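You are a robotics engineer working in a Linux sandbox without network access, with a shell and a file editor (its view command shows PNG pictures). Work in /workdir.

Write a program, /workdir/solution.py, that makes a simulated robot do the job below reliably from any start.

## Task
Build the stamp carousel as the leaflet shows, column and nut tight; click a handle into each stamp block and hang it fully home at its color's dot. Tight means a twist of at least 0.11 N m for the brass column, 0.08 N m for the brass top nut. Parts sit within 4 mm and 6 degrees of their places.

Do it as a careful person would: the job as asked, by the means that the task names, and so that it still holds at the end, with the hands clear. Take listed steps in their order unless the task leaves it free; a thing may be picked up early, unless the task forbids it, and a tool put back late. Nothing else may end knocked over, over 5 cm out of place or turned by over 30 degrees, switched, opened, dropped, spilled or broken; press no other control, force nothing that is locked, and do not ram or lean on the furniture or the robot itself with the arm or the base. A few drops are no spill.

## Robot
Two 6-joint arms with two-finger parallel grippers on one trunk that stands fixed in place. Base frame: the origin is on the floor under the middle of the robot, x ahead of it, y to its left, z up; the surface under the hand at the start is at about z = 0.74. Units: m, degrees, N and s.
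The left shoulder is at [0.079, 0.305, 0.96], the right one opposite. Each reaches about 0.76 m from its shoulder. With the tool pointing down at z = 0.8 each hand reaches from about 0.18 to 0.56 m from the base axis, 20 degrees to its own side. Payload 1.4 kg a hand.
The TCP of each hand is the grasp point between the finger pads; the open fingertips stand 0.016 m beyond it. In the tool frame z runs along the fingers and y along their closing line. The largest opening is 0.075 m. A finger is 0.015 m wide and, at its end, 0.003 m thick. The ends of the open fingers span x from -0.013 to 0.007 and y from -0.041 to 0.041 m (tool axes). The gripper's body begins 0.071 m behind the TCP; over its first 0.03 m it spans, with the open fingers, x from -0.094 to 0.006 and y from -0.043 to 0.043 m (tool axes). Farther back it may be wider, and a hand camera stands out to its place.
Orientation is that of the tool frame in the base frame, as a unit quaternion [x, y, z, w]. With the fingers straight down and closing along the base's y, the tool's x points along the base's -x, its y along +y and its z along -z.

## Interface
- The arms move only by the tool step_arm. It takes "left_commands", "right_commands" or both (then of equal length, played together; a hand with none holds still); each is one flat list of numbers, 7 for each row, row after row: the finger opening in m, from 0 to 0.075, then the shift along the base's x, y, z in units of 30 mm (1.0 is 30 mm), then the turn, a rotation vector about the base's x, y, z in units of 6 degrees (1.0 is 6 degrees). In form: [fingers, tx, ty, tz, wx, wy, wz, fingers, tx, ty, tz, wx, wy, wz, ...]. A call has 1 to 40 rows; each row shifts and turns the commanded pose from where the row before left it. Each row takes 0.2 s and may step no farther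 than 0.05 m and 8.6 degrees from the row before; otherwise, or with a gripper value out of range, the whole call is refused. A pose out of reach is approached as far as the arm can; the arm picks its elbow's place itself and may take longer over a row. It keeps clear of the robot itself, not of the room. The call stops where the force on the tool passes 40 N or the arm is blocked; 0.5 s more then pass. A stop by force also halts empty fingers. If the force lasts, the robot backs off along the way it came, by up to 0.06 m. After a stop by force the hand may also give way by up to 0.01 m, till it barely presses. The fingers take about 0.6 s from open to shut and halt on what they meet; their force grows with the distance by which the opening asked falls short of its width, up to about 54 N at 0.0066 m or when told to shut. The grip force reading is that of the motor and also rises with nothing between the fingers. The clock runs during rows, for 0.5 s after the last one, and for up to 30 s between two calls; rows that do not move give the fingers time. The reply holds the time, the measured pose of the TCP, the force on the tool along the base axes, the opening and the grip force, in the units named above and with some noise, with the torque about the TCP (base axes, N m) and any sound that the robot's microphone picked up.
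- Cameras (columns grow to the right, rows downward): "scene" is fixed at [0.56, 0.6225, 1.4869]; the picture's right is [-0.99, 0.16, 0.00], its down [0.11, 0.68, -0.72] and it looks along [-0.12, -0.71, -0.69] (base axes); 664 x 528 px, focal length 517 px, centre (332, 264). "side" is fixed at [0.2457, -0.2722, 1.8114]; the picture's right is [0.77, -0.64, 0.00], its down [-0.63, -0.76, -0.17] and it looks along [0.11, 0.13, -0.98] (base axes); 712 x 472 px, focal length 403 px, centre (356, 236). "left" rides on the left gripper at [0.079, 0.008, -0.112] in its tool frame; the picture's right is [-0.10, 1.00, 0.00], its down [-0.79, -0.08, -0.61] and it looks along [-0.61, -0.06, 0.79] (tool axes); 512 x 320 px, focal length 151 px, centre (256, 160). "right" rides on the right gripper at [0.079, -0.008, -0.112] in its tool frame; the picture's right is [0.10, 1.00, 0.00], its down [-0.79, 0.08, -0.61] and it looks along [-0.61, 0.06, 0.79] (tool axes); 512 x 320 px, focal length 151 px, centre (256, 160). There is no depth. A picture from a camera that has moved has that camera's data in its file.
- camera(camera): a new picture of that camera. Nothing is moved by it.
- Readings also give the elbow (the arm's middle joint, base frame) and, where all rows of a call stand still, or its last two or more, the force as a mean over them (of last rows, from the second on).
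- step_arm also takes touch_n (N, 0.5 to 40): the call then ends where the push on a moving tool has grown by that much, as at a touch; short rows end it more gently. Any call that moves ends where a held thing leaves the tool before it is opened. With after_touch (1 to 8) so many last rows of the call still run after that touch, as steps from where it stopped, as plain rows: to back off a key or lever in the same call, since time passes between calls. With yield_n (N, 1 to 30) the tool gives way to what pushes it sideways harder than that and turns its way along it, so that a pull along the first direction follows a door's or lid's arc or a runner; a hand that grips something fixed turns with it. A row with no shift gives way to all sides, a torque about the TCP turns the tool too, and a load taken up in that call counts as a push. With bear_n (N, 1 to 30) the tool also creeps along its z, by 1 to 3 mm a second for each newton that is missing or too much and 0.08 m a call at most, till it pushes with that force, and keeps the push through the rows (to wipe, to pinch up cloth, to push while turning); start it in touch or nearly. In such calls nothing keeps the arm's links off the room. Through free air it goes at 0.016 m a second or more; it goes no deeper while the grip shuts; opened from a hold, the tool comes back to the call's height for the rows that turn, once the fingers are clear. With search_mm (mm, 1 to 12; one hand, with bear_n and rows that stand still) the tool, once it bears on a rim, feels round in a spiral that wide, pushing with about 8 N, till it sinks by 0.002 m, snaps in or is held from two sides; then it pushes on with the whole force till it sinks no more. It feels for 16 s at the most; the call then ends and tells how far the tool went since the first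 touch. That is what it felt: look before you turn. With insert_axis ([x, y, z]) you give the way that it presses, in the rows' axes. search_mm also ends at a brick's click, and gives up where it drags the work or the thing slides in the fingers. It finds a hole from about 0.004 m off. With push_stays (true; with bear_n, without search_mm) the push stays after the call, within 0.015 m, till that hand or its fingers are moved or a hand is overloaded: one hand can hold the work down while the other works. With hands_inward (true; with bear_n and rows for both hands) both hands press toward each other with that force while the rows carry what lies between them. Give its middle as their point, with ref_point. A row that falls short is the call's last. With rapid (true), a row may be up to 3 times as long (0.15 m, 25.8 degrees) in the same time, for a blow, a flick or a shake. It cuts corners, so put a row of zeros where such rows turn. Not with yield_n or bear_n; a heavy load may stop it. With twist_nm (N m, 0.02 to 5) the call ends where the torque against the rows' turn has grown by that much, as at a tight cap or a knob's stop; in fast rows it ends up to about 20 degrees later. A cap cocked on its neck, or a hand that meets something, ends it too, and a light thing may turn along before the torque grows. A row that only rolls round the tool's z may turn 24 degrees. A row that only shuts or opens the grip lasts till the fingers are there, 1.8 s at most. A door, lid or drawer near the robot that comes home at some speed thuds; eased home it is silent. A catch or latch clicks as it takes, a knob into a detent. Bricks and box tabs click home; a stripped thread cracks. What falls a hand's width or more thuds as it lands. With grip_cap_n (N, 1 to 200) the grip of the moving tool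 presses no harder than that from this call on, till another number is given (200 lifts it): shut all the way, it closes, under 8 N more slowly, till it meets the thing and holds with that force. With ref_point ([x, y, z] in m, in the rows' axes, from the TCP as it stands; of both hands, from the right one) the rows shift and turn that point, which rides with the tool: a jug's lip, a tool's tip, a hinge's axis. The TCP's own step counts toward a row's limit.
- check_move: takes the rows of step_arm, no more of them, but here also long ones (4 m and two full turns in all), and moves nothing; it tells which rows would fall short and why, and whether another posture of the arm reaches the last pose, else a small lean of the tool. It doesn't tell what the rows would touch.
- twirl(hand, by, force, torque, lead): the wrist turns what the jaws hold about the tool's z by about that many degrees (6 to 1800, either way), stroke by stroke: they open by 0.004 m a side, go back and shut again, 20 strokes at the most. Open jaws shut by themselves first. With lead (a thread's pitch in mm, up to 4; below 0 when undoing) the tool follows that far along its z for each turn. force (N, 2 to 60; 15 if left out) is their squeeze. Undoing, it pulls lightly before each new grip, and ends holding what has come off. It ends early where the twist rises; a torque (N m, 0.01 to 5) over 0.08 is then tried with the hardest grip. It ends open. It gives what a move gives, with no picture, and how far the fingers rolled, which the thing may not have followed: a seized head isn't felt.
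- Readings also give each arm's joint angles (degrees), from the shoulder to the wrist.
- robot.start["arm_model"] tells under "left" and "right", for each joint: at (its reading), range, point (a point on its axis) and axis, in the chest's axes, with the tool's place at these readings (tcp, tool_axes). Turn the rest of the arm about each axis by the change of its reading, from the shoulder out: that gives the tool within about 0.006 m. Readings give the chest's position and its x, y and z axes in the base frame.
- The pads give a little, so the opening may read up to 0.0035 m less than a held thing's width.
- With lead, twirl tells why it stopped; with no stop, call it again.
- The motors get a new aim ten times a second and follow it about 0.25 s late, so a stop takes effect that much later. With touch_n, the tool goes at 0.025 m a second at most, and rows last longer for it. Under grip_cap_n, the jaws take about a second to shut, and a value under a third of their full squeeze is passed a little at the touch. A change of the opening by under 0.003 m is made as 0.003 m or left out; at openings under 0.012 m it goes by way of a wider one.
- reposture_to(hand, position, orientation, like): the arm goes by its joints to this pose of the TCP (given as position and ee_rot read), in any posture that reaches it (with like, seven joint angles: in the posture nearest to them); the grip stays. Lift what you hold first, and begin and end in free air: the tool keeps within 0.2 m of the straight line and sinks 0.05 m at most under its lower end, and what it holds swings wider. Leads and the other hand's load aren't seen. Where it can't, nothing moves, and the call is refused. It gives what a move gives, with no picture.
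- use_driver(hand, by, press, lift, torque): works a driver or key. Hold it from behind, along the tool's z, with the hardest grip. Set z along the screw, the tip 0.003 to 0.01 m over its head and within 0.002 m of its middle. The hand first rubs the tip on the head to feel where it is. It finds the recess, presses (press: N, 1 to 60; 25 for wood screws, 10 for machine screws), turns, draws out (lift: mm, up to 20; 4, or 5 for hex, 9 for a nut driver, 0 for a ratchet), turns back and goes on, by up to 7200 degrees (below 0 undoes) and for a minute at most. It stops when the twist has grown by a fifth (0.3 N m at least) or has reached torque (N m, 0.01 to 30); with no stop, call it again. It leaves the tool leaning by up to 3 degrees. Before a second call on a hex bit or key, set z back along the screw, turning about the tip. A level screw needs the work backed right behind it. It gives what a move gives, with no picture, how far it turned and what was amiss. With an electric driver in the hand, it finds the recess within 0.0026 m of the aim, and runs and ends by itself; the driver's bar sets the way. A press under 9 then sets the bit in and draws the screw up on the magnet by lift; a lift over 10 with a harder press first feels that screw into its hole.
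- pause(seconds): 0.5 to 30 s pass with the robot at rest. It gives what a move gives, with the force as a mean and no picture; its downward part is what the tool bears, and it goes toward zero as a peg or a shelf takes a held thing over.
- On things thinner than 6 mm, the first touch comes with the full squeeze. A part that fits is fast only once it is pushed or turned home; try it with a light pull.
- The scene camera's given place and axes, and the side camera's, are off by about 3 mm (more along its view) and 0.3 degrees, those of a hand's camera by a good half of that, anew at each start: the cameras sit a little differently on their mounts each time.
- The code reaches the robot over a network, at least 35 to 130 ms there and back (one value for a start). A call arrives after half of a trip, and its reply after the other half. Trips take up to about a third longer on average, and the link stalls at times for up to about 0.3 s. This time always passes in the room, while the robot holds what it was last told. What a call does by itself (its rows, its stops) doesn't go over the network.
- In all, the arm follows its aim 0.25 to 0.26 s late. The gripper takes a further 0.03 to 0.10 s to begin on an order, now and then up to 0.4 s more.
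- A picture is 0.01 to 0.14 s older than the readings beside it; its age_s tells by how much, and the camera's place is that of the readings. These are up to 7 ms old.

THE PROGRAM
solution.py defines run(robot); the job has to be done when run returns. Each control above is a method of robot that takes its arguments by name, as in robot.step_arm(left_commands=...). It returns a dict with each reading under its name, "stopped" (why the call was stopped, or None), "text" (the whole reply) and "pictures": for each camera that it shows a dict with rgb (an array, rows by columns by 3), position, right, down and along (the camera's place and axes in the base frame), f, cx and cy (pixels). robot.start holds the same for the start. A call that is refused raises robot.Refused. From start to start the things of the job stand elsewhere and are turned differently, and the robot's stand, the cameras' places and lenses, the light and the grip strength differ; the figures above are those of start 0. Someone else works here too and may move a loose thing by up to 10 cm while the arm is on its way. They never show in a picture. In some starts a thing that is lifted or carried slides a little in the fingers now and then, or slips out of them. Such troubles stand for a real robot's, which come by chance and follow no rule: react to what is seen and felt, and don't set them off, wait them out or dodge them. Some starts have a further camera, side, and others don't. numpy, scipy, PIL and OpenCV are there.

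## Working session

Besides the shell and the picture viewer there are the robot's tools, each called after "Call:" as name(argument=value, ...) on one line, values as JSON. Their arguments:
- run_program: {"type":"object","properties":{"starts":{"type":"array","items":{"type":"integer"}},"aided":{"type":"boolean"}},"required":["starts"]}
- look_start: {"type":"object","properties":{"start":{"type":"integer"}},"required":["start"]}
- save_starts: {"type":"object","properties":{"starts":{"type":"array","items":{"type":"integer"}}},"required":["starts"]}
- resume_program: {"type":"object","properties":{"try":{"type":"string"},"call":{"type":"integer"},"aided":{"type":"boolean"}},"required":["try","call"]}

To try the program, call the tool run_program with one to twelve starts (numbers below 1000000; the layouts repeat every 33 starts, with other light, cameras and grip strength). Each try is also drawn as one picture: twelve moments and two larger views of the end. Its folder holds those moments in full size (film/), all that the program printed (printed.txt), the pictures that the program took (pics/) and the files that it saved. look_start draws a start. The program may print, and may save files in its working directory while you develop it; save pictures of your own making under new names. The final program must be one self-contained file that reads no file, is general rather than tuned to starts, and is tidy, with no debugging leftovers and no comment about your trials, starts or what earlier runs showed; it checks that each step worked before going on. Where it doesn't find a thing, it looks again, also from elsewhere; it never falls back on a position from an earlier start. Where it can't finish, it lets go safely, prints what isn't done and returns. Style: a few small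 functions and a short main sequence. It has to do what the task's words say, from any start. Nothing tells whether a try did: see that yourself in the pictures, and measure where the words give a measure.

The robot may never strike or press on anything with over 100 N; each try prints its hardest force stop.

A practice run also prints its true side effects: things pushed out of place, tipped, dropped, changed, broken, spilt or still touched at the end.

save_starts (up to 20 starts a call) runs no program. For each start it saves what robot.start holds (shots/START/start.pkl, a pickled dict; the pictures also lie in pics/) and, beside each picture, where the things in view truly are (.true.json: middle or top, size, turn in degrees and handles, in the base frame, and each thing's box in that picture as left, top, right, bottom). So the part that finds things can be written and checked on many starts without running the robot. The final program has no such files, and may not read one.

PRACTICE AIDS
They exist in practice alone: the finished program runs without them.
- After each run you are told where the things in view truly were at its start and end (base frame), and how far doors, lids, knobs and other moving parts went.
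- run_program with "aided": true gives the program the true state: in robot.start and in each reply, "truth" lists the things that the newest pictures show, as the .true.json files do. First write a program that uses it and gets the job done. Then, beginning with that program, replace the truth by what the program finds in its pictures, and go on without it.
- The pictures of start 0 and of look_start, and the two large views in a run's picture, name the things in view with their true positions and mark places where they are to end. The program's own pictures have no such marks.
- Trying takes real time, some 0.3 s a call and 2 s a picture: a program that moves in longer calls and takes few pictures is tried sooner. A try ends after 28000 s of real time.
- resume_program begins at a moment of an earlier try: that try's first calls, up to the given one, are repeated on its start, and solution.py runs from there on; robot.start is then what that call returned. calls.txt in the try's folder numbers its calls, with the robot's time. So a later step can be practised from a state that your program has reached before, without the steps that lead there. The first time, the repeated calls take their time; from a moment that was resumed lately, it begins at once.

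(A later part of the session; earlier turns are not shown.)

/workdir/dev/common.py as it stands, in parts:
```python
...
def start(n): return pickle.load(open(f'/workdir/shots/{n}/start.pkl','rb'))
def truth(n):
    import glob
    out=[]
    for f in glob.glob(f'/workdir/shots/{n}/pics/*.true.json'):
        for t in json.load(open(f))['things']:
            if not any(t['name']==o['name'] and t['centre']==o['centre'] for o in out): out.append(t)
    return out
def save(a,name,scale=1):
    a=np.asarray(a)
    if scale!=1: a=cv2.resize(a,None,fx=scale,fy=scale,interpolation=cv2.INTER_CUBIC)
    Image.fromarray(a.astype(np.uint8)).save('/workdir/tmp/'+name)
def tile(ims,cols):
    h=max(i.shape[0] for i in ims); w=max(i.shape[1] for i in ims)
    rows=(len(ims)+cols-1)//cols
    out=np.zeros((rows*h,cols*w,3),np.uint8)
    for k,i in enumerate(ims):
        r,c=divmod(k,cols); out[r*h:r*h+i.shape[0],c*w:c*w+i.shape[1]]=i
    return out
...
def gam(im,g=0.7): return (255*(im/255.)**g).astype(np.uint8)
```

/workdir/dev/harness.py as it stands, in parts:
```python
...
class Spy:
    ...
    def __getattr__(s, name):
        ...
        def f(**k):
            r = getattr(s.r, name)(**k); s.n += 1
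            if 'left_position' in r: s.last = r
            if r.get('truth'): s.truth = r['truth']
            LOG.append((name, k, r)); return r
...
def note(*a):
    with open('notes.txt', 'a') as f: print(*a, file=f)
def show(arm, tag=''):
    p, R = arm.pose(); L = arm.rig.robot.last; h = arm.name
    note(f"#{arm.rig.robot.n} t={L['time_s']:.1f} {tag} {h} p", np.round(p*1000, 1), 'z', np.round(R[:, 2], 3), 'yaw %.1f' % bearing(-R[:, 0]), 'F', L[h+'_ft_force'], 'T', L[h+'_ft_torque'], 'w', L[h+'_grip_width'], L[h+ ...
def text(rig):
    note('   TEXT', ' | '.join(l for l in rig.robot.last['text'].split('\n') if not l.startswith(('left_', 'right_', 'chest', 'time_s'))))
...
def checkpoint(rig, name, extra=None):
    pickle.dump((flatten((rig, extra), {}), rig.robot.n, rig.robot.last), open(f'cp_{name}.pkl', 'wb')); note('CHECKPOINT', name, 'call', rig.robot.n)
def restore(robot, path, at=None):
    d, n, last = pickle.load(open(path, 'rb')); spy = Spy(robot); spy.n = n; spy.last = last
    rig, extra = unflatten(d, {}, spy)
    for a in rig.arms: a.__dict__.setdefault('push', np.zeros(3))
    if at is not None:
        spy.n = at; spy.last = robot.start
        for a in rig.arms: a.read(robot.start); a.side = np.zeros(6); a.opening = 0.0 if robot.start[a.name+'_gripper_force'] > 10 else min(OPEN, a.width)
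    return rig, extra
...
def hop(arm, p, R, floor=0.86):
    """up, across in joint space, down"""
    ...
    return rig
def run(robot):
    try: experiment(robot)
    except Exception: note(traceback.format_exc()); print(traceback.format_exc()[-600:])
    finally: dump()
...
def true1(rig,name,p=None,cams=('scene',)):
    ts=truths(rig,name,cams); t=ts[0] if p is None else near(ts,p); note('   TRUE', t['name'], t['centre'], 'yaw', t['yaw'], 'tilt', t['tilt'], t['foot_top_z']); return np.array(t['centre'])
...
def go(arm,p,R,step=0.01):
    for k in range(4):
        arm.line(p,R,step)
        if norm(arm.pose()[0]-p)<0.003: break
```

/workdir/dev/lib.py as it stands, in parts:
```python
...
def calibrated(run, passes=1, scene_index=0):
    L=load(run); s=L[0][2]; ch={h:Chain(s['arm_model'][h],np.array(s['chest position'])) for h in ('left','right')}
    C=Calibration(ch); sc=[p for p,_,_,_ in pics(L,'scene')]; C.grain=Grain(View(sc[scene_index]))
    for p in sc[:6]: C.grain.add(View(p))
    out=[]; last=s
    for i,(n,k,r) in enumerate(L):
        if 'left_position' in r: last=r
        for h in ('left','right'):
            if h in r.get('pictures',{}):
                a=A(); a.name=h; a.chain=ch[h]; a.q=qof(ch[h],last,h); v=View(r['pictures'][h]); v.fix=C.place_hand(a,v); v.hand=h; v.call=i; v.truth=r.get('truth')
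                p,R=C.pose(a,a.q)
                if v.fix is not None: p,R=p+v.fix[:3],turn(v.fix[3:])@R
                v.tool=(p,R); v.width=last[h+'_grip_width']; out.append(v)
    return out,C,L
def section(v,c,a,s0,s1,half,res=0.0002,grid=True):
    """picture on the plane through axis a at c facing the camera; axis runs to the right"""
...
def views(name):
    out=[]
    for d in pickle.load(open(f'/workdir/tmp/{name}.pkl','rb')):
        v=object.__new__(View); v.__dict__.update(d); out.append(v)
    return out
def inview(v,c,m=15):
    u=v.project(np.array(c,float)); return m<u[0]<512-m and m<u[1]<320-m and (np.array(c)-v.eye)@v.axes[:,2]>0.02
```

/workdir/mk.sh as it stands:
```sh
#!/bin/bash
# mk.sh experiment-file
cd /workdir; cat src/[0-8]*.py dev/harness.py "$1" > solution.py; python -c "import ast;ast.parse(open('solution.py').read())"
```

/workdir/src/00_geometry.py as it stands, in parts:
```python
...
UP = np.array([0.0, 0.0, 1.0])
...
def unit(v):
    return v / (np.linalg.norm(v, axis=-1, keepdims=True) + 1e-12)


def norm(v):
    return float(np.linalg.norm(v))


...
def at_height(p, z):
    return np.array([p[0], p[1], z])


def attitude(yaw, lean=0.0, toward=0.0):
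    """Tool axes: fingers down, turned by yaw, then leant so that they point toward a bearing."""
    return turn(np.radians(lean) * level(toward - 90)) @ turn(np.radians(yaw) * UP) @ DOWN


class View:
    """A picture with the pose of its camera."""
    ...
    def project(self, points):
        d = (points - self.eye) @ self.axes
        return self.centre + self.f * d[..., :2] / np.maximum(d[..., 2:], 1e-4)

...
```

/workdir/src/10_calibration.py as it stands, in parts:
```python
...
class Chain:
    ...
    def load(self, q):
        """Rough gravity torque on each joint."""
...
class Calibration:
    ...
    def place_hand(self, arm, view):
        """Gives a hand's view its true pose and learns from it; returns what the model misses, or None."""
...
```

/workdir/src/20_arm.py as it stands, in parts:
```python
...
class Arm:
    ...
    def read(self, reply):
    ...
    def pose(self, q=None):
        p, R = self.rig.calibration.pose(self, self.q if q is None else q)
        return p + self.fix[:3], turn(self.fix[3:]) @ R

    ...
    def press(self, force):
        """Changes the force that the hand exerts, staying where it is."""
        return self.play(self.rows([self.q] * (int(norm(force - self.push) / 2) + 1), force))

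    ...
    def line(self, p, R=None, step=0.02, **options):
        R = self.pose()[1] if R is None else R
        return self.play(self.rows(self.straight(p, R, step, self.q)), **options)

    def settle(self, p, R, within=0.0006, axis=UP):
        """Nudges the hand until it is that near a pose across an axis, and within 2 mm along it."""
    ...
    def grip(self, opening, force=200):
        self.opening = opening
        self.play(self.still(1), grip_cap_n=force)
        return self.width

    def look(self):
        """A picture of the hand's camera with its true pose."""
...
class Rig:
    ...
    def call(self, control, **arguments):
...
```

```bash
cd /workdir && python -c "
import json
t=json.load(open('shots/0/pics/000_scene.true.json'))
print(t.keys())
for x in t['things']: print(x)
"; ls shots/0/pics; ls runs/004*
```

```text
dict_keys(['time_s', 'things'])
{'name': 'carousel foot', 'centre': [0.411, -0.119, 0.755], 'size': [0.124, 0.124, 0.03], 'yaw': 92.0, 'tilt': 0, 'foot_top_z': [0.74, 0.77], 'box': [314, 249, 374, 294]}
{'name': 'slotted wheel', 'centre': [0.576, -0.345, 0.751], 'size': [0.152, 0.15, 0.022], 'yaw': -180.0, 'tilt': 0, 'foot_top_z': [0.74, 0.762], 'box': [223, 191, 289, 233]}
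{'name': 'red stamp block', 'centre': [0.566, 0.105, 0.75], 'size': [0.038, 0.038, 0.021], 'yaw': -48.0, 'tilt': 0, 'foot_top_z': [0.74, 0.761], 'box': [266, 357, 290, 382]}
{'name': 'orange stamp block', 'centre': [0.419, 0.223, 0.75], 'size': [0.038, 0.038, 0.021], 'yaw': -15.0, 'tilt': 0, 'foot_top_z': [0.74, 0.761], 'box': [367, 405, 392, 433]}
{'name': 'yellow stamp block', 'centre': [0.485, 0.044, 0.75], 'size': [0.038, 0.038, 0.021], 'yaw': -45.0, 'tilt': 0, 'foot_top_z': [0.74, 0.761], 'box': [309, 323, 331, 346]}
{'name': 'green stamp block', 'centre': [0.326, 0.028, 0.75], 'size': [0.038, 0.038, 0.021], 'yaw': -67.0, 'tilt': 0, 'foot_top_z': [0.74, 0.761], 'box': [393, 306, 414, 328]}
{'name': 'blue stamp block', 'centre': [0.478, 0.119, 0.75], 'size': [0.038, 0.038, 0.021], 'yaw': -121.0, 'tilt': 0, 'foot_top_z': [0.74, 0.761], 'box': [320, 356, 343, 381]}
{'name': 'purple stamp block', 'centre': [0.573, 0.261, 0.75], 'size': [0.038, 0.038, 0.021], 'yaw': -67.0, 'tilt': 0, 'foot_top_z': [0.74, 0.761], 'box': [270, 443, 296, 473]}
{'name': 'brass column', 'centre': [0.581, -0.061, 0.754], 'size': [0.03, 0.03, 0.117], 'yaw': -106.0, 'tilt': 91, 'foot_top_z': [0.737, 0.77], 'box': [248, 276, 272, 326]}
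{'name': 'brass top nut', 'centre': [0.39, -0.495, 0.752], 'size': [0.026, 0.026, 0.024], 'yaw': 110.0, 'tilt': 0, 'foot_top_z': [0.74, 0.764], 'box': [320, 159, 330, 170]}
{'name': 'stamp handle', 'centre': [0.279, -0.242, 0.752], 'size': [0.025, 0.025, 0.059], 'yaw': 129.0, 'tilt': 90, 'foot_top_z': [0.74, 0.765], 'box': [379, 213, 404, 230]}
{'name': 'stamp handle', 'centre': [0.354, -0.36, 0.774], 'size': [0.025, 0.025, 0.059], 'yaw': -90.0, 'tilt': 0, 'foot_top_z': [0.745, 0.804], 'box': [344, 175, 355, 196]}
{'name': 'stamp handle', 'centre': [0.265, -0.362, 0.752], 'size': [0.025, 0.025, 0.059], 'yaw': -156.0, 'tilt': 90, 'foot_top_z': [0.74, 0.765], 'box': [379, 183, 390, 201]}
{'name': 'stamp handle', 'centre': [0.366, -0.22, 0.752], 'size': [0.025, 0.025, 0.059], 'yaw': 129.0, 'tilt': 90, 'foot_top_z': [0.74, 0.765], 'box': [343, 223, 367, 240]}
{'name': 'stamp handle', 'centre': [0.41, -0.36, 0.774], 'size': [0.025, 0.025, 0.059], 'yaw': -90.0, 'tilt': 0, 'foot_top_z': [0.745, 0.804], 'box': [320, 177, 331, 198]}
{'name': 'stamp handle', 'centre': [0.41, -0.415, 0.774], 'size': [0.025, 0.025, 0.059], 'yaw': -90.0, 'tilt': 0, 'foot_top_z': [0.745, 0.804], 'box': [317, 164, 327, 184]}
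000_left.json
000_left.png
000_left.true.json
000_right.json
000_right.png
000_right.true.json
000_scene.json
000_scene.png
000_scene.true.json
000_side.json
000_side.png
000_side.true.json
runs/004_start1:
calls.txt
film
film.png
log.pkl
pics
printed.txt
solution.py

runs/004_start3:
calls.txt
film
film.png
log.pkl
pics
printed.txt
solution.py

runs/004_start5:
calls.txt
film
film.png
log.pkl
pics
printed.txt
solution.py

runs/004_start6:
calls.txt
film
film.png
log.pkl
pics
printed.txt
solution.py
```

```bash
cd /workdir && cat > dev/v5.py <<'E'
from lib import *
vs=views('views0'); print(len(vs),[ (v.call,v.hand) for v in vs][:60])
T=truth(0); w=[t for t in T if 'wheel' in t['name']][0]; c=np.array(w['centre'])
good=sorted([v for v in vs if inview(v,c,40)],key=lambda v:norm(v.eye-c))[:4]
save(tile([gam(v.rgb) for v in good],2),'a.png',1.5)
E
cd dev && python v5.py
```

```text
43 [(0, 'left'), (0, 'right'), (2, 'right'), (7, 'right'), (10, 'right'), (13, 'right'), (16, 'right'), (19, 'right'), (22, 'right'), (25, 'right'), (28, 'right'), (31, 'right'), (34, 'right'), (37, 'right'), (40, 'right'), (43, 'right'), (46, 'right'), (49, 'right'), (52, 'right'), (55, 'right'), (58, 'right'), (61, 'right'), (64, 'right'), (67, 'right'), (70, 'right'), (73, 'right'), (0, 'left'), (0, 'right'), (5, 'left'), (7, 'left'), (9, 'left'), (12, 'right'), (14, 'right'), (16, 'right'), (40, 'right'), (46, 'right'), (52, 'right'), (62, 'right'), (70, 'right'), (76, 'right'), (84, 'right'), (86, 'right'), (91, 'right')]
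```

View /workdir/tmp/a.png

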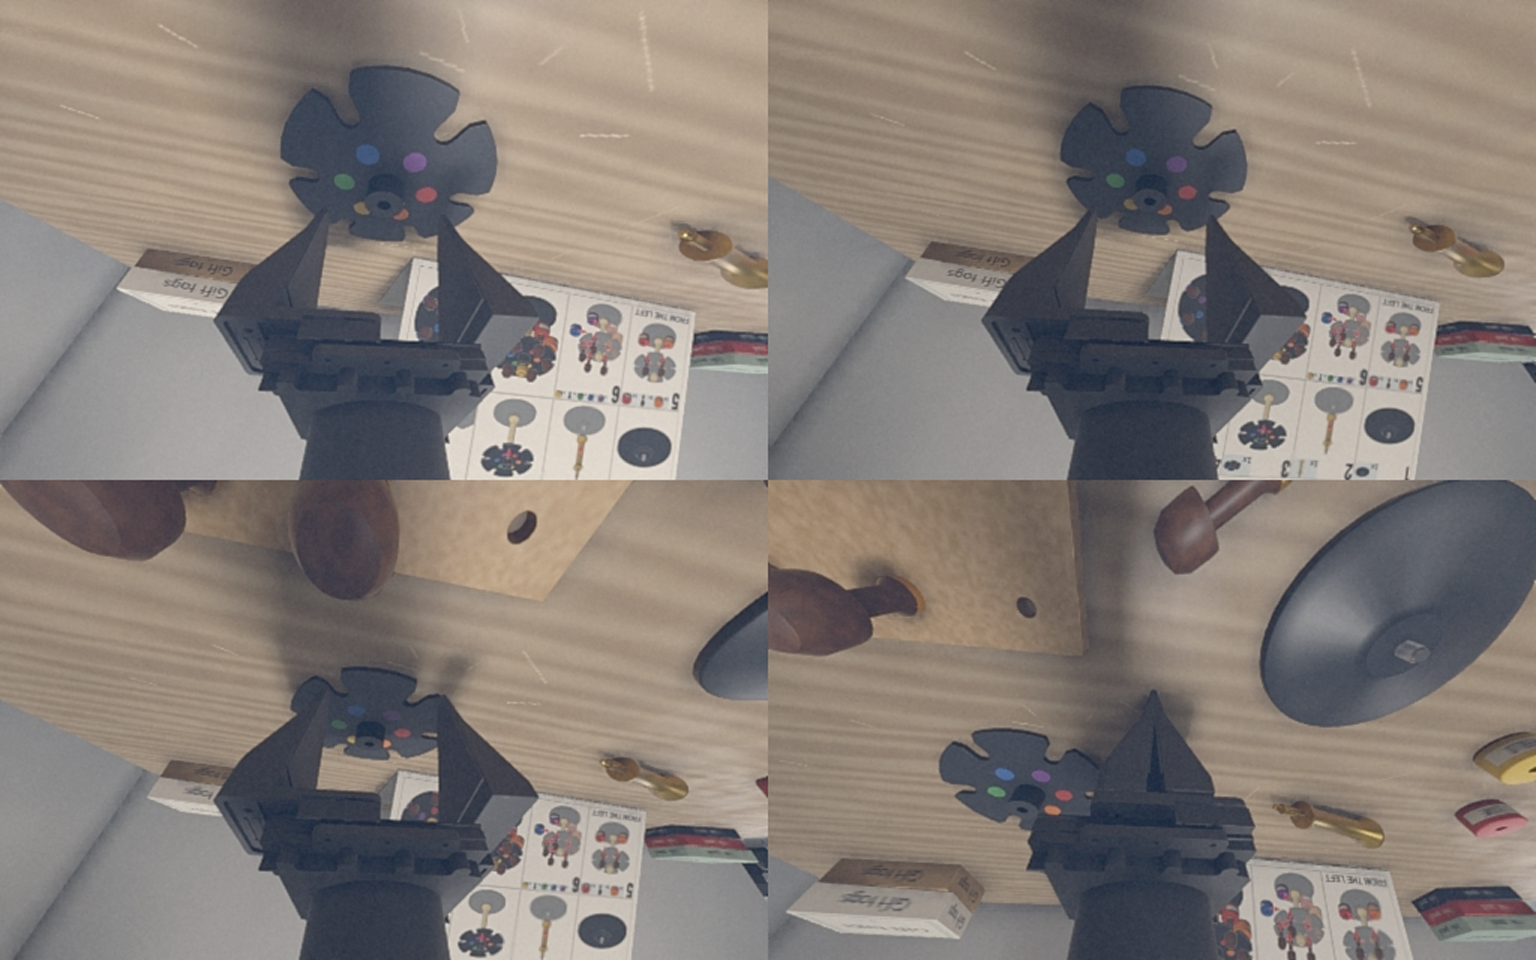

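```bash
cd /workdir && cat > dev/v5.py <<'E'
from lib import *
vs=views('views0')
T=truth(0); w=[t for t in T if 'wheel' in t['name']][0]; c=np.array(w['centre'])+[0.0007,0.002,0]
good=sorted([v for v in vs if inview(v,c,40)],key=lambda v:norm(v.eye-c))[:2]
def top(v,c,z,half,res):
    s=np.arange(-half,half,res); X,Y=np.meshgrid(-s,-s,indexing='ij'); P=np.dstack([c[0]+X,c[1]+Y,np.full_like(X,z)])
    im=gam(cv2.remap(v.rgb,v.project(P).astype(np.float32),None,cv2.INTER_CUBIC),0.6).copy()
    for a in np.arange(-half,half,0.01):
        for b in np.arange(-half,half,0.01): cv2.circle(im,(int(round((a+half)/res)),int(round((b+half)/res))),1,(0,255,255),-1)
    return im
save(tile([top(good[0],c,0.744,0.09,0.00025),top(good[1],c,0.744,0.09,0.00025)],2),'a.png')
n=np.array([t for t in T if 'nut' in t['name']][0]['centre'])+[0.0007,0.002,0]
good=sorted([v for v in vs if inview(v,n,15)],key=lambda v:norm(v.eye-n))[:6]
save(tile([section(v,at_height(n,0.74),UP,-0.01,0.04,0.025,0.000125) for v in good],3),'b.png')
E
cd dev && python v5.py
```

```text
(no output)
```

View /workdir/tmp/a.png

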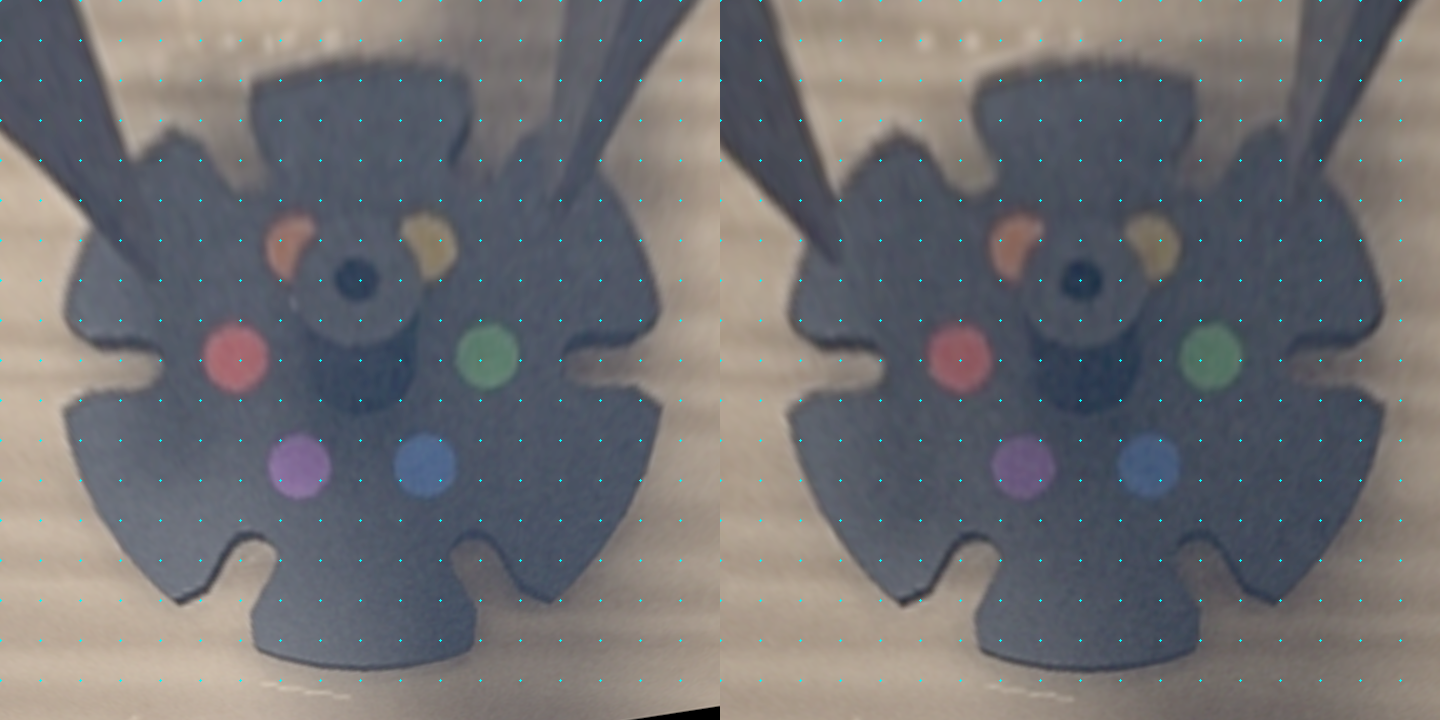

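View /workdir/tmp/b.png

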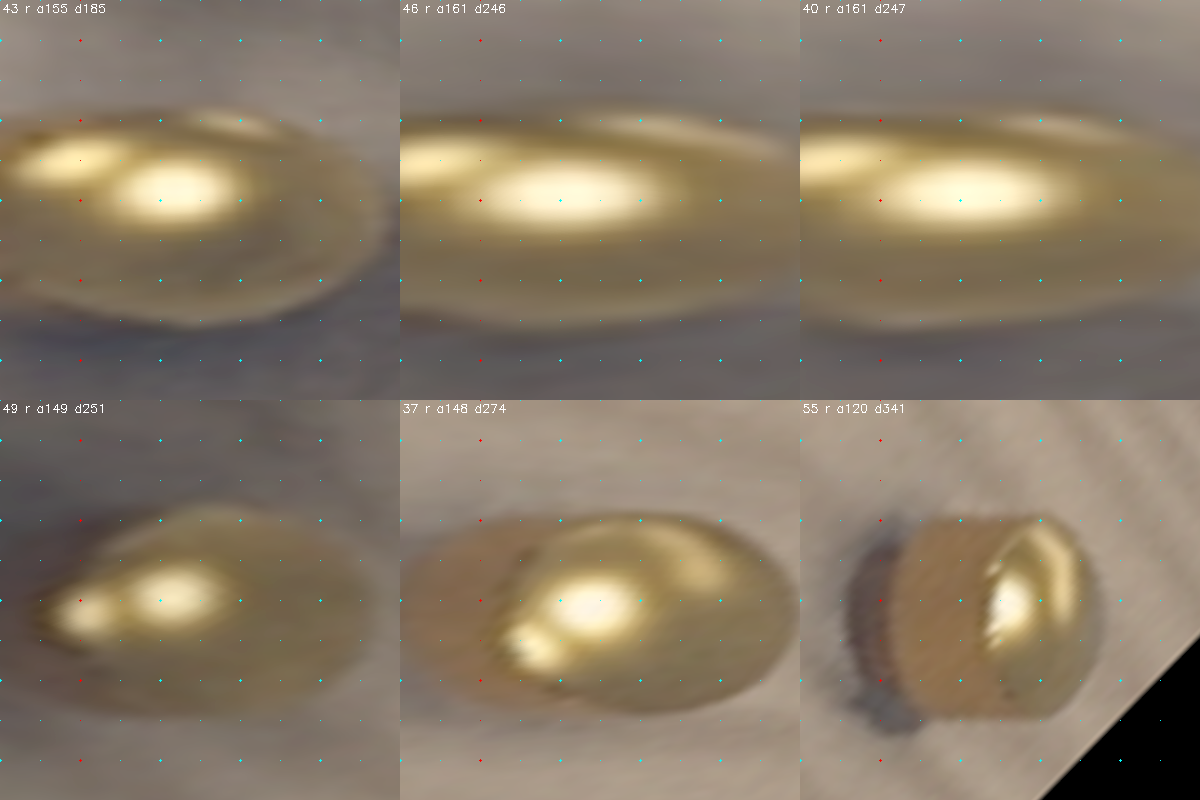

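```bash
cd /workdir && cat > dev/e12.py <<'E'
OFF=np.array([0.0007,0.002,0])
def peck(r,p,R,depth,force=3,tries=8):
    """p: TCP pose at which the part just touches the rim"""
    rng=np.random.default_rng(0)
    for k in range(tries):
        q=p+(rng.normal(size=3)*[0.001,0.001,0] if k else 0)
        go(r,q+UP*0.003,R,0.005); r.settle(q+UP*0.002,R); show(r,'hover')
        r.line(q-UP*0.004,R,0.002); base=r.push.copy(); r.press(base-UP*force); show(r,'pressed'); text(r.rig); sank=p[2]-r.pose()[0][2]; note('  sank',sank*1000,'off',(r.pose()[0]-p)*1000)
        if sank>depth: r.press(base); return True
        r.press(base)
    return False
def experiment(robot):
    rig,_=restore(robot,'/workdir/runs/016_start0/cp_tight.pkl'); r=rig.right; l=rig.left
    p,R=r.pose(); r.push=np.zeros(3); r.opening=0.05; go(r,p+UP*0.05,R); r.look(); c=true1(rig,'column')+OFF
    w=np.array([0.576,-0.345,0.74])+OFF; R=attitude(-5,20,-5); g=w+UP*0.0135-R@[-0.004,0,0.008]
    hop(r,g+[-0.04,0,0.06],R,0.90); r.look(); r.line(g-R[:,2]*0.03,R); r.look(); r.line(g,R,0.008); r.settle(g,R); show(r,'at hub'); r.look(); r.grip(0); show(r,'gripped'); true1(rig,'wheel'); r.look()
    r.line(g+UP*0.02,R,0.005); show(r,'lift'); r.look(); rig.call('pause',seconds=1); show(r,'pause'); note(rig.robot.last['right_mean force'])
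    r.line(g+[-0.04,0,0.10],R); r.line(g+[-0.07,0,0.16],R); show(r,'up'); r.look(); t=true1(rig,'wheel')+OFF; p,R1=r.pose(); ho=R1.T@(t-UP*0.011-p); note('ho',ho,R.T@(w-g))
    R=attitude(15,20,15); top=at_height(c,0.877); p=top-R@ho
    go(r,p+UP*0.02,R); r.look(); checkpoint(rig,'wheelover',(p,R)); true1(rig,'wheel')
    go(r,p+UP*0.003,R,0.005); r.settle(p+UP*0.003,R); r.look(); true1(rig,'wheel')
    for dz in (0.004,0.008,0.012,0.018,0.026,0.034):
        r.line(p-UP*dz,R,0.002); show(r,'down %g'%dz); text(rig)
        if r.pose()[0][2]>p[2]-dz+0.006: break
    true1(rig,'wheel'); r.look()
    if r.pose()[0][2]>p[2]-0.02: return
    r.grip(0.04); true1(rig,'wheel'); r.look(); go(r,r.pose()[0]-R[:,2]*0.04,R); r.look(); true1(rig,'wheel')
    n=np.array([0.39,-0.495,0.74])+OFF; R=attitude(-30); g=n+UP*0.021; r.opening=0.045
    hop(r,g+UP*0.08,R,0.93); r.look(); r.line(g+UP*0.03,R); r.look(); r.line(g,R,0.008); r.settle(g,R); r.look(); r.grip(0); show(r,'nut'); true1(rig,'nut'); r.look(); r.line(g+UP*0.03,R); r.look()
    R=attitude(15); hop(r,top+UP*0.045,R,0.92); r.look(); t=true1(rig,'nut')+OFF; p,R1=r.pose(); ho=R1.T@(t-UP*0.012-p); note('ho',ho); p=top-R@ho
    checkpoint(rig,'nutover',(p,R))
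    ok=peck(r,p,R,0.0025); r.look(); true1(rig,'nut'); note(ok); checkpoint(rig,'nutseated',(p,R))
E
./mk.sh dev/e12.py
```

```text
(no output)
```

Call:
resume_program(try="016_start0", call=161, aided=true)

```text
start 0: the program ran to its end; ended at 546 s after 81 calls; force stops 0; side effects: wj carousel knob is still touched; picture: runs/018_start0/film.png
truly, at the start (base frame, m): carousel foot middle [0.411, -0.119, 0.755], turned 92.0 degrees; slotted wheel middle [0.576, -0.345, 0.751], turned -180.0 degrees; red stamp block middle [0.566, 0.105, 0.75], turned -48.0 degrees; orange stamp block middle [0.419, 0.223, 0.75], turned -15.0 degrees; yellow stamp block middle [0.485, 0.044, 0.75], turned -45.0 degrees; green stamp block middle [0.326, 0.028, 0.75], turned -67.0 degrees; blue stamp block middle [0.478, 0.119, 0.75], turned -121.0 degrees; purple stamp block middle [0.573, 0.261, 0.75], turned -67.0 degrees; brass column middle [0.581, -0.061, 0.754], turned -106.0 degrees; brass top nut middle [0.39, -0.495, 0.752], turned 110.0 degrees; stamp handle middle [0.279, -0.242, 0.752], turned 129.0 degrees; stamp handle middle [0.354, -0.36, 0.774], turned -90.0 degrees; stamp handle middle [0.265, -0.362, 0.752], turned -156.0 degrees; stamp handle middle [0.366, -0.22, 0.752], turned 129.0 degrees; stamp handle middle [0.41, -0.36, 0.774], turned -90.0 degrees; stamp handle middle [0.41, -0.415, 0.774], turned -90.0 degrees
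truly, at the end (base frame, m): carousel foot middle [0.437, -0.186, 0.755], turned 92.0 degrees; slotted wheel middle [0.518, -0.424, 0.751], turned -179.0 degrees; red stamp block middle [0.566, 0.105, 0.75], turned -48.0 degrees; orange stamp block middle [0.419, 0.223, 0.75], turned -15.0 degrees; yellow stamp block middle [0.485, 0.044, 0.75], turned -45.0 degrees; green stamp block middle [0.326, 0.028, 0.75], turned -67.0 degrees; blue stamp block middle [0.478, 0.119, 0.75], turned -121.0 degrees; purple stamp block middle [0.573, 0.261, 0.75], turned -67.0 degrees; brass column middle [0.437, -0.186, 0.819], turned 103.0 degrees; brass top nut middle [0.437, -0.186, 0.886], turned 157.0 degrees; stamp handle middle [0.279, -0.242, 0.752], turned 129.0 degrees; stamp handle middle [0.354, -0.36, 0.774], turned -90.0 degrees; stamp handle middle [0.265, -0.362, 0.752], turned -156.0 degrees; stamp handle middle [0.366, -0.22, 0.752], turned 129.0 degrees; stamp handle middle [0.41, -0.36, 0.774], turned -90.0 degrees; stamp handle middle [0.41, -0.415, 0.774], turned -90.0 degrees
```

```bash
cd /workdir && cut -c1-230 runs/018_start0/notes.txt
```

```text
   TRUE brass column [0.437, -0.186, 0.819] yaw 103.0 tilt 0 [0.76, 0.877]
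#175 t=484.8 at hub right p [ 571.  -342.4  760.7] z [ 0.337 -0.036 -0.941] yaw -5.0 F [-0.3, 0.0, 0.8] T [0.01, 0.02, -0.02] w 0.0499 0.0 stop None
#177 t=486.0 gripped right p [ 571.3 -341.7  759.9] z [ 0.337 -0.035 -0.941] yaw -5.2 F [-0.6, -0.4, 0.9] T [0.01, 0.06, -0.01] w 0.0 41.3 stop None
   TRUE slotted wheel [0.518, -0.424, 0.751] yaw -179.0 tilt 0 [0.74, 0.762]
#180 t=487.6 lift right p [ 566.8 -343.9  776.2] z [ 0.329 -0.032 -0.944] yaw -5.0 F [0.3, 0.4, -0.6] T [-0.03, 0.0, -0.02] w 0.0 41.6 stop None
#182 t=489.4 pause right p [ 566.5 -343.7  775.5] z [ 0.326 -0.033 -0.945] yaw -4.7 F [1.1, 0.0, -1.0] T [0.01, -0.02, -0.05] w 0.0 41.8 stop None
[0.77, 0.21, -0.46]
#184 t=492.3 up right p [ 500.5 -341.6  921.5] z [ 0.345 -0.033 -0.938] yaw -4.8 F [2.4, 0.4, 0.4] T [0.0, 0.0, 0.01] w 0.0 41.4 stop None
   TRUE slotted wheel [0.518, -0.424, 0.751] yaw -179.0 tilt 0 [0.74, 0.762]
ho [ 0.04   -0.0783  0.1794] [0.0006 0.     0.0207]
CHECKPOINT wheelover call 188
   TRUE slotted wheel [0.518, -0.424, 0.751] yaw -179.0 tilt 0 [0.74, 0.762]
   TRUE slotted wheel [0.518, -0.424, 0.751] yaw -179.0 tilt 0 [0.74, 0.762]
#194 t=503.2 down 0.004 right p [ 394.1 -114.6 1056.3] z [ 0.327  0.086 -0.941] yaw 15.4 F [-0.2, 0.6, -0.5] T [0.04, -0.01, -0.01] w 0.0 41.5 stop None
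   TEXT right joints allow a turn about the tool's z of: [100.0, -140.0]
#195 t=504.3 down 0.008 right p [ 395.4 -114.6 1051.2] z [ 0.328  0.085 -0.941] yaw 14.8 F [1.5, 0.9, 1.6] T [0.0, 0.01, -0.02] w 0.0 41.7 stop None
   TEXT right joints allow a turn about the tool's z of: [100.0, -140.0]
#196 t=505.5 down 0.012 right p [ 393.8 -114.4 1046.5] z [ 0.33   0.095 -0.939] yaw 15.2 F [1.4, 0.2, 0.9] T [-0.02, 0.03, -0.01] w 0.0 41.4 stop None
   TEXT right joints allow a turn about the tool's z of: [100.0, -140.0]
#197 t=506.8 down 0.018 right p [ 394.7 -115.5 1043.6] z [ 0.338  0.089 -0.937] yaw 14.7 F [2.4, 1.8, 1.2] T [-0.05, 0.05, 0.0] w 0.0 41.4 stop None
   TEXT right joints allow a turn about the tool's z of: [100.0, -140.0]
#198 t=508.5 down 0.026 right p [ 393.9 -113.6 1033.4] z [ 0.331  0.088 -0.94 ] yaw 15.1 F [1.6, 1.2, 0.5] T [0.04, 0.02, 0.01] w 0.0 41.7 stop None
   TEXT right joints allow a turn about the tool's z of: [100.0, -140.0]
#199 t=510.1 down 0.034 right p [ 395.5 -114.6 1025. ] z [ 0.329  0.089 -0.94 ] yaw 15.1 F [1.7, 0.6, 0.4] T [-0.01, 0.03, -0.02] w 0.0 41.5 stop None
   TEXT right joints allow a turn about the tool's z of: [100.0, -140.0]
   TRUE slotted wheel [0.518, -0.424, 0.751] yaw -179.0 tilt 0 [0.74, 0.762]
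   TRUE slotted wheel [0.518, -0.424, 0.751] yaw -179.0 tilt 0 [0.74, 0.762]
   TRUE slotted wheel [0.518, -0.424, 0.751] yaw -179.0 tilt 0 [0.74, 0.762]
#223 t=529.2 nut right p [ 390.7 -492.1  762.3] z [-0.01   0.011 -1.   ] yaw -30.0 F [0.5, 0.2, 0.5] T [0.02, 0.04, 0.02] w 0.025 54.1 stop None
   TRUE brass top nut [0.394, -0.488, 0.752] yaw 112.0 tilt 0 [0.74, 0.764]
   TRUE brass top nut [0.438, -0.179, 0.914] yaw 157.0 tilt 2 [0.901, 0.926]
ho [-0.0039  0.0057  0.0214]
CHECKPOINT nutover call 230
#231 t=536.8 hover right p [ 435.1 -190.9  898.7] z [-0.012  0.    -1.   ] yaw 15.1 F [2.7, 0.0, -0.6] T [-0.02, 0.03, -0.02] w 0.025 53.6 stop None
#233 t=538.9 pressed right p [ 435.5 -190.5  896. ] z [ 0.003  0.005 -1.   ] yaw 15.1 F [2.0, 0.3, 2.2] T [0.17, 0.1, -0.03] w 0.0247 54.0 stop None
   TEXT right joints allow a turn about the tool's z of: [110.0, -120.0]
  sank 2.4184877196192778 off [ 0.1244 -0.0057 -2.4185]
#237 t=542.4 hover right p [ 435.5 -191.1  900.9] z [ 0.001  0.001 -1.   ] yaw 15.3 F [3.3, 0.6, -0.5] T [-0.06, 0.05, -0.03] w 0.0247 54.8 stop None
#239 t=544.7 pressed right p [ 435.5 -190.1  895.3] z [ 0.001  0.004 -1.   ] yaw 14.9 F [2.4, 0.6, 5.4] T [0.03, -0.01, 0.02] w 0.0247 54.3 stop None
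   TEXT right joints allow a turn about the tool's z of: [110.0, -120.0]
  sank 3.0284300692530186 off [ 0.1247  0.3844 -3.0284]
   TRUE brass top nut [0.437, -0.186, 0.886] yaw 157.0 tilt 0 [0.874, 0.898]
True
CHECKPOINT nutseated call 242
```

```bash
cd /workdir && cat >> dev/lib.py <<'E'
exec(open('/workdir/dev/harness.py').read().replace('def run(robot)','def run_(robot)'))
np.set_printoptions(precision=3,suppress=True,linewidth=190)
class Fake:
    Refused=Exception
    def __init__(s,start): s.start=start
def replay(run,cp,verbose=False):
    """views of a resumed run, calibrated on from a checkpoint"""
    L=load(run); rig,_=restore(Fake(L[0][2]),cp); out=[]
    for i,(n,k,r) in enumerate(L):
        if 'left_position' in r:
            for a in rig.arms: a.read(r)
        for a in rig.arms:
            if n=='camera' and a.name in r.get('pictures',{}):
                v=View(r['pictures'][a.name]); fix=rig.calibration.place_hand(a,v); a.fix=np.zeros(6) if fix is None else fix
                v.placed=fix is not None; v.tool=a.pose(); v.width=a.width; v.hand=a.name; v.call=i; v.truth=r.get('truth'); out.append(v)
                if verbose: print(i,a.name,v.placed,a.fix*[1e3,1e3,1e3,57,57,57],v.tool[0]*1e3,'scene',rig.calibration.state[:6]*[1e3,1e3,1e3,57,57,57])
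    return out,rig,L
def mark(v,im,P,col=(0,255,0),scale=1):
    for u in v.project(np.array(P,float).reshape(-1,3)): cv2.circle(im,tuple(int(round(x)) for x in np.clip((u+0.5)*scale-0.5,-999,9999)),1,col,-1)
    return im
def ring(c,a,r,n=24):
    a=unit(np.array(a,float)); b=unit(np.cross(a,[0.3,0.5,0.1])); d=np.cross(a,b); t=np.arange(n)*2*np.pi/n
    return np.array(c)+r*(np.cos(t)[:,None]*b+np.sin(t)[:,None]*d)
def big(v,s=2): return cv2.resize(gam(v.rgb),None,fx=s,fy=s,interpolation=cv2.INTER_CUBIC)
E
cat > dev/v6.py <<'E'
from lib import *
vs,rig,L=replay('018_start0','/workdir/runs/016_start0/cp_tight.pkl',True)
ims=[]
for v in vs[-7:]:
    im=big(v,3); p,R=v.tool; mark(v,im,[p+R[:,2]*s for s in np.arange(-0.03,0.03,0.005)],(0,255,0),3)
    mark(v,im,ring([0.3907,-0.493,0.74],UP,0.013),(255,0,0),3); mark(v,im,ring([0.4377,-0.184,0.844],UP,0.0125),(255,0,0),3)
    ims.append(im[200:700,520:1020])
save(tile(ims,4),'a.png')
E
cd dev && python v6.py
```

```text
3 right True [-0.046  0.259  0.444  0.04  -0.05  -0.037] [ 433.63  -189.346  908.349] scene [ 1.153 -0.968 -2.349 -0.12   0.17  -0.2  ]
6 right True [ 0.659  0.828  0.722  0.231 -0.152  0.139] [ 529.191 -338.85   820.834] scene [ 1.302 -0.912 -2.073 -0.115  0.169 -0.218]
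8 right True [ 0.346  0.406  0.716  0.233 -0.103  0.014] [ 559.793 -342.605  788.15 ] scene [ 1.419 -0.915 -1.808 -0.104  0.173 -0.225]
15 right True [ 0.262 -0.298  0.159  0.236 -0.063 -0.178] [ 570.995 -342.959  760.149] scene [ 1.453 -1.099 -2.001 -0.098  0.18  -0.226]
18 right True [ 0.101 -0.01   0.472  0.266 -0.103 -0.146] [ 571.184 -341.315  760.322] scene [ 1.512 -1.112 -1.842 -0.089  0.183 -0.227]
20 right True [-0.213  0.322 -0.318  0.129  0.046  0.038] [ 566.462 -343.609  775.389] scene [ 1.508 -1.101 -1.873 -0.091  0.183 -0.227]
24 right True [-0.055  0.634  0.119  0.125 -0.018  0.13 ] [ 500.606 -341.328  921.874] scene [ 1.544 -1.061 -1.808 -0.092  0.186 -0.226]
27 right False [0. 0. 0. 0. 0. 0.] [ 394.411 -115.943 1079.671] scene [ 1.544 -1.061 -1.808 -0.092  0.186 -0.226]
31 right True [-0.64   0.316 -0.307  0.043  0.158  0.071] [ 393.384 -114.2   1060.33 ] scene [ 1.523 -1.086 -1.729 -0.089  0.183 -0.225]
40 right True [-0.859  0.451 -0.195 -0.073  0.135  0.263] [ 394.902 -114.532 1024.769] scene [ 1.496 -1.243 -1.989 -0.089  0.189 -0.223]
43 right True [-0.704  0.446  0.032 -0.076  0.075  0.265] [ 394.844 -114.437 1024.766] scene [ 1.491 -1.383 -2.28  -0.09   0.195 -0.22 ]
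45 right True [-0.257  0.164 -0.045  0.033  0.06   0.018] [ 383.107 -117.683 1061.709] scene [ 1.489 -1.453 -2.323 -0.087  0.195 -0.22 ]
48 right True [ 0.844  0.391  0.196  0.232 -0.196 -0.071] [ 390.791 -494.837  840.737] scene [ 1.624 -1.438 -2.247 -0.085  0.213 -0.223]
50 right True [ 0.514  0.196  0.113  0.275 -0.196 -0.199] [ 390.668 -492.608  790.474] scene [ 1.681 -1.441 -2.2   -0.082  0.224 -0.222]
61 right True [ 0.815  0.407 -0.159  0.286 -0.193 -0.075] [ 390.655 -492.134  762.319] scene [ 1.762 -1.423 -2.129 -0.081  0.239 -0.222]
64 right True [ 0.895  0.449 -0.348  0.272 -0.152 -0.024] [ 390.908 -492.195  761.968] scene [ 1.842 -1.395 -2.046 -0.079  0.249 -0.221]
66 right True [ 0.955  0.546 -0.582  0.296 -0.158 -0.001] [ 390.327 -492.961  789.742] scene [ 1.947 -1.348 -2.045 -0.081  0.261 -0.22 ]
68 right True [ 0.311 -0.037  0.425 -0.048 -0.128  0.044] [ 436.33  -183.29   923.421] scene [ 1.936 -1.413 -2.151 -0.081  0.261 -0.22 ]
80 right True [-0.072 -0.122  0.397 -0.087 -0.09   0.096] [ 434.726 -189.942  895.765] scene [ 1.946 -1.445 -2.221 -0.08   0.263 -0.22 ]
```

View /workdir/tmp/a.png

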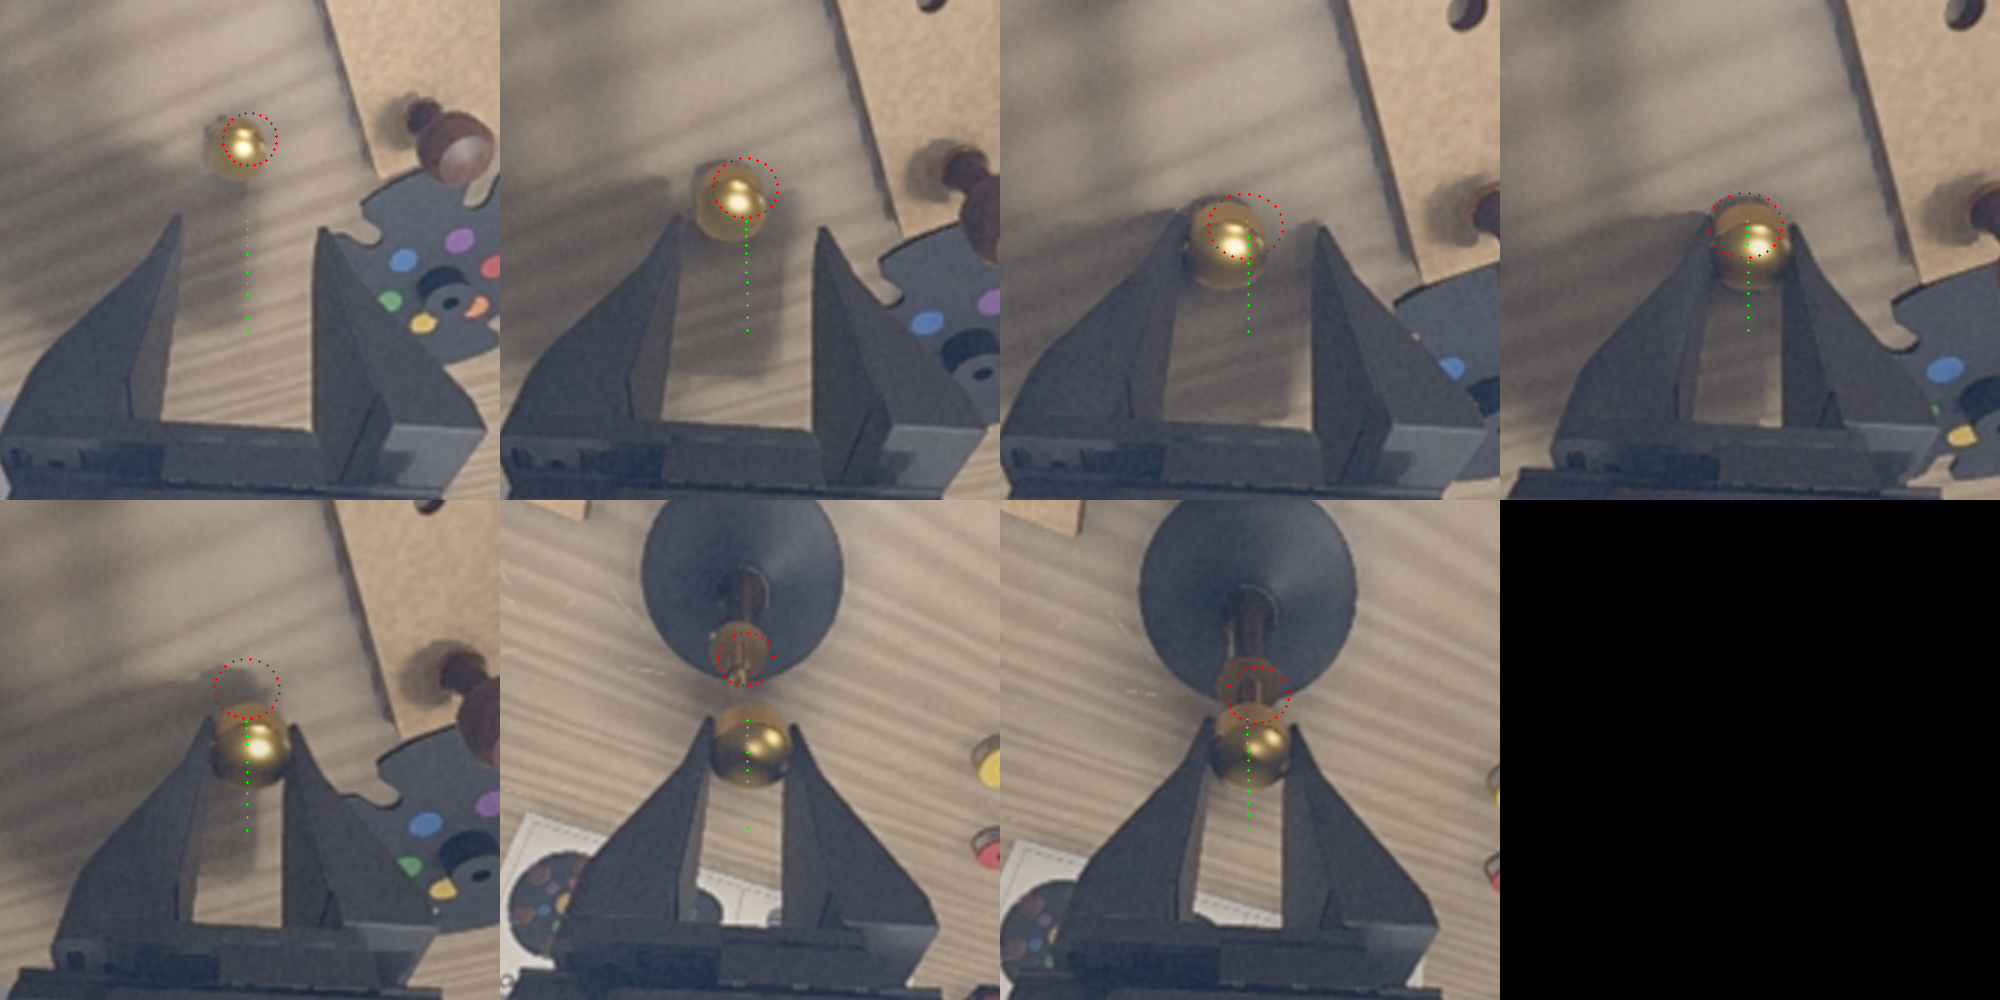

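```bash
cd /workdir && cat > dev/v7.py <<'E'
from lib import *
ims=[]
for n in range(33):
    s=start(n); v=View(s['pictures']['scene']); res=0.004
    X,Y=np.meshgrid(np.arange(0.9,0.12,-res),np.arange(0.62,-0.85,-res),indexing='ij')
    im=gam(cv2.remap(v.rgb,v.project(np.dstack([X,Y,np.full_like(X,0.745)])).astype(np.float32),None,cv2.INTER_LINEAR)).copy()
    px=lambda p:(int((0.62-p[1])/res),int((0.9-p[0])/res))
    for y in (0.3,-0.3): cv2.circle(im,px((0.06,y)),int(0.44/res),(0,255,255),1)
    for t in truth(n):
        c={'foot':(255,255,255),'whee':(255,0,255),'bloc':(0,255,0),'colu':(255,255,0),'nut':(255,128,0),'hand':(255,0,0)}
        col=[v_ for k,v_ in c.items() if k in t['name']]
        if col: cv2.circle(im,px(t['centre']),2,col[0],-1)
    cv2.putText(im,str(n),(2,14),0,0.5,(255,255,0)); ims.append(im)
save(tile(ims,5),'a.png')
E
cd dev && python v7.py
```

```text
(no output)
```

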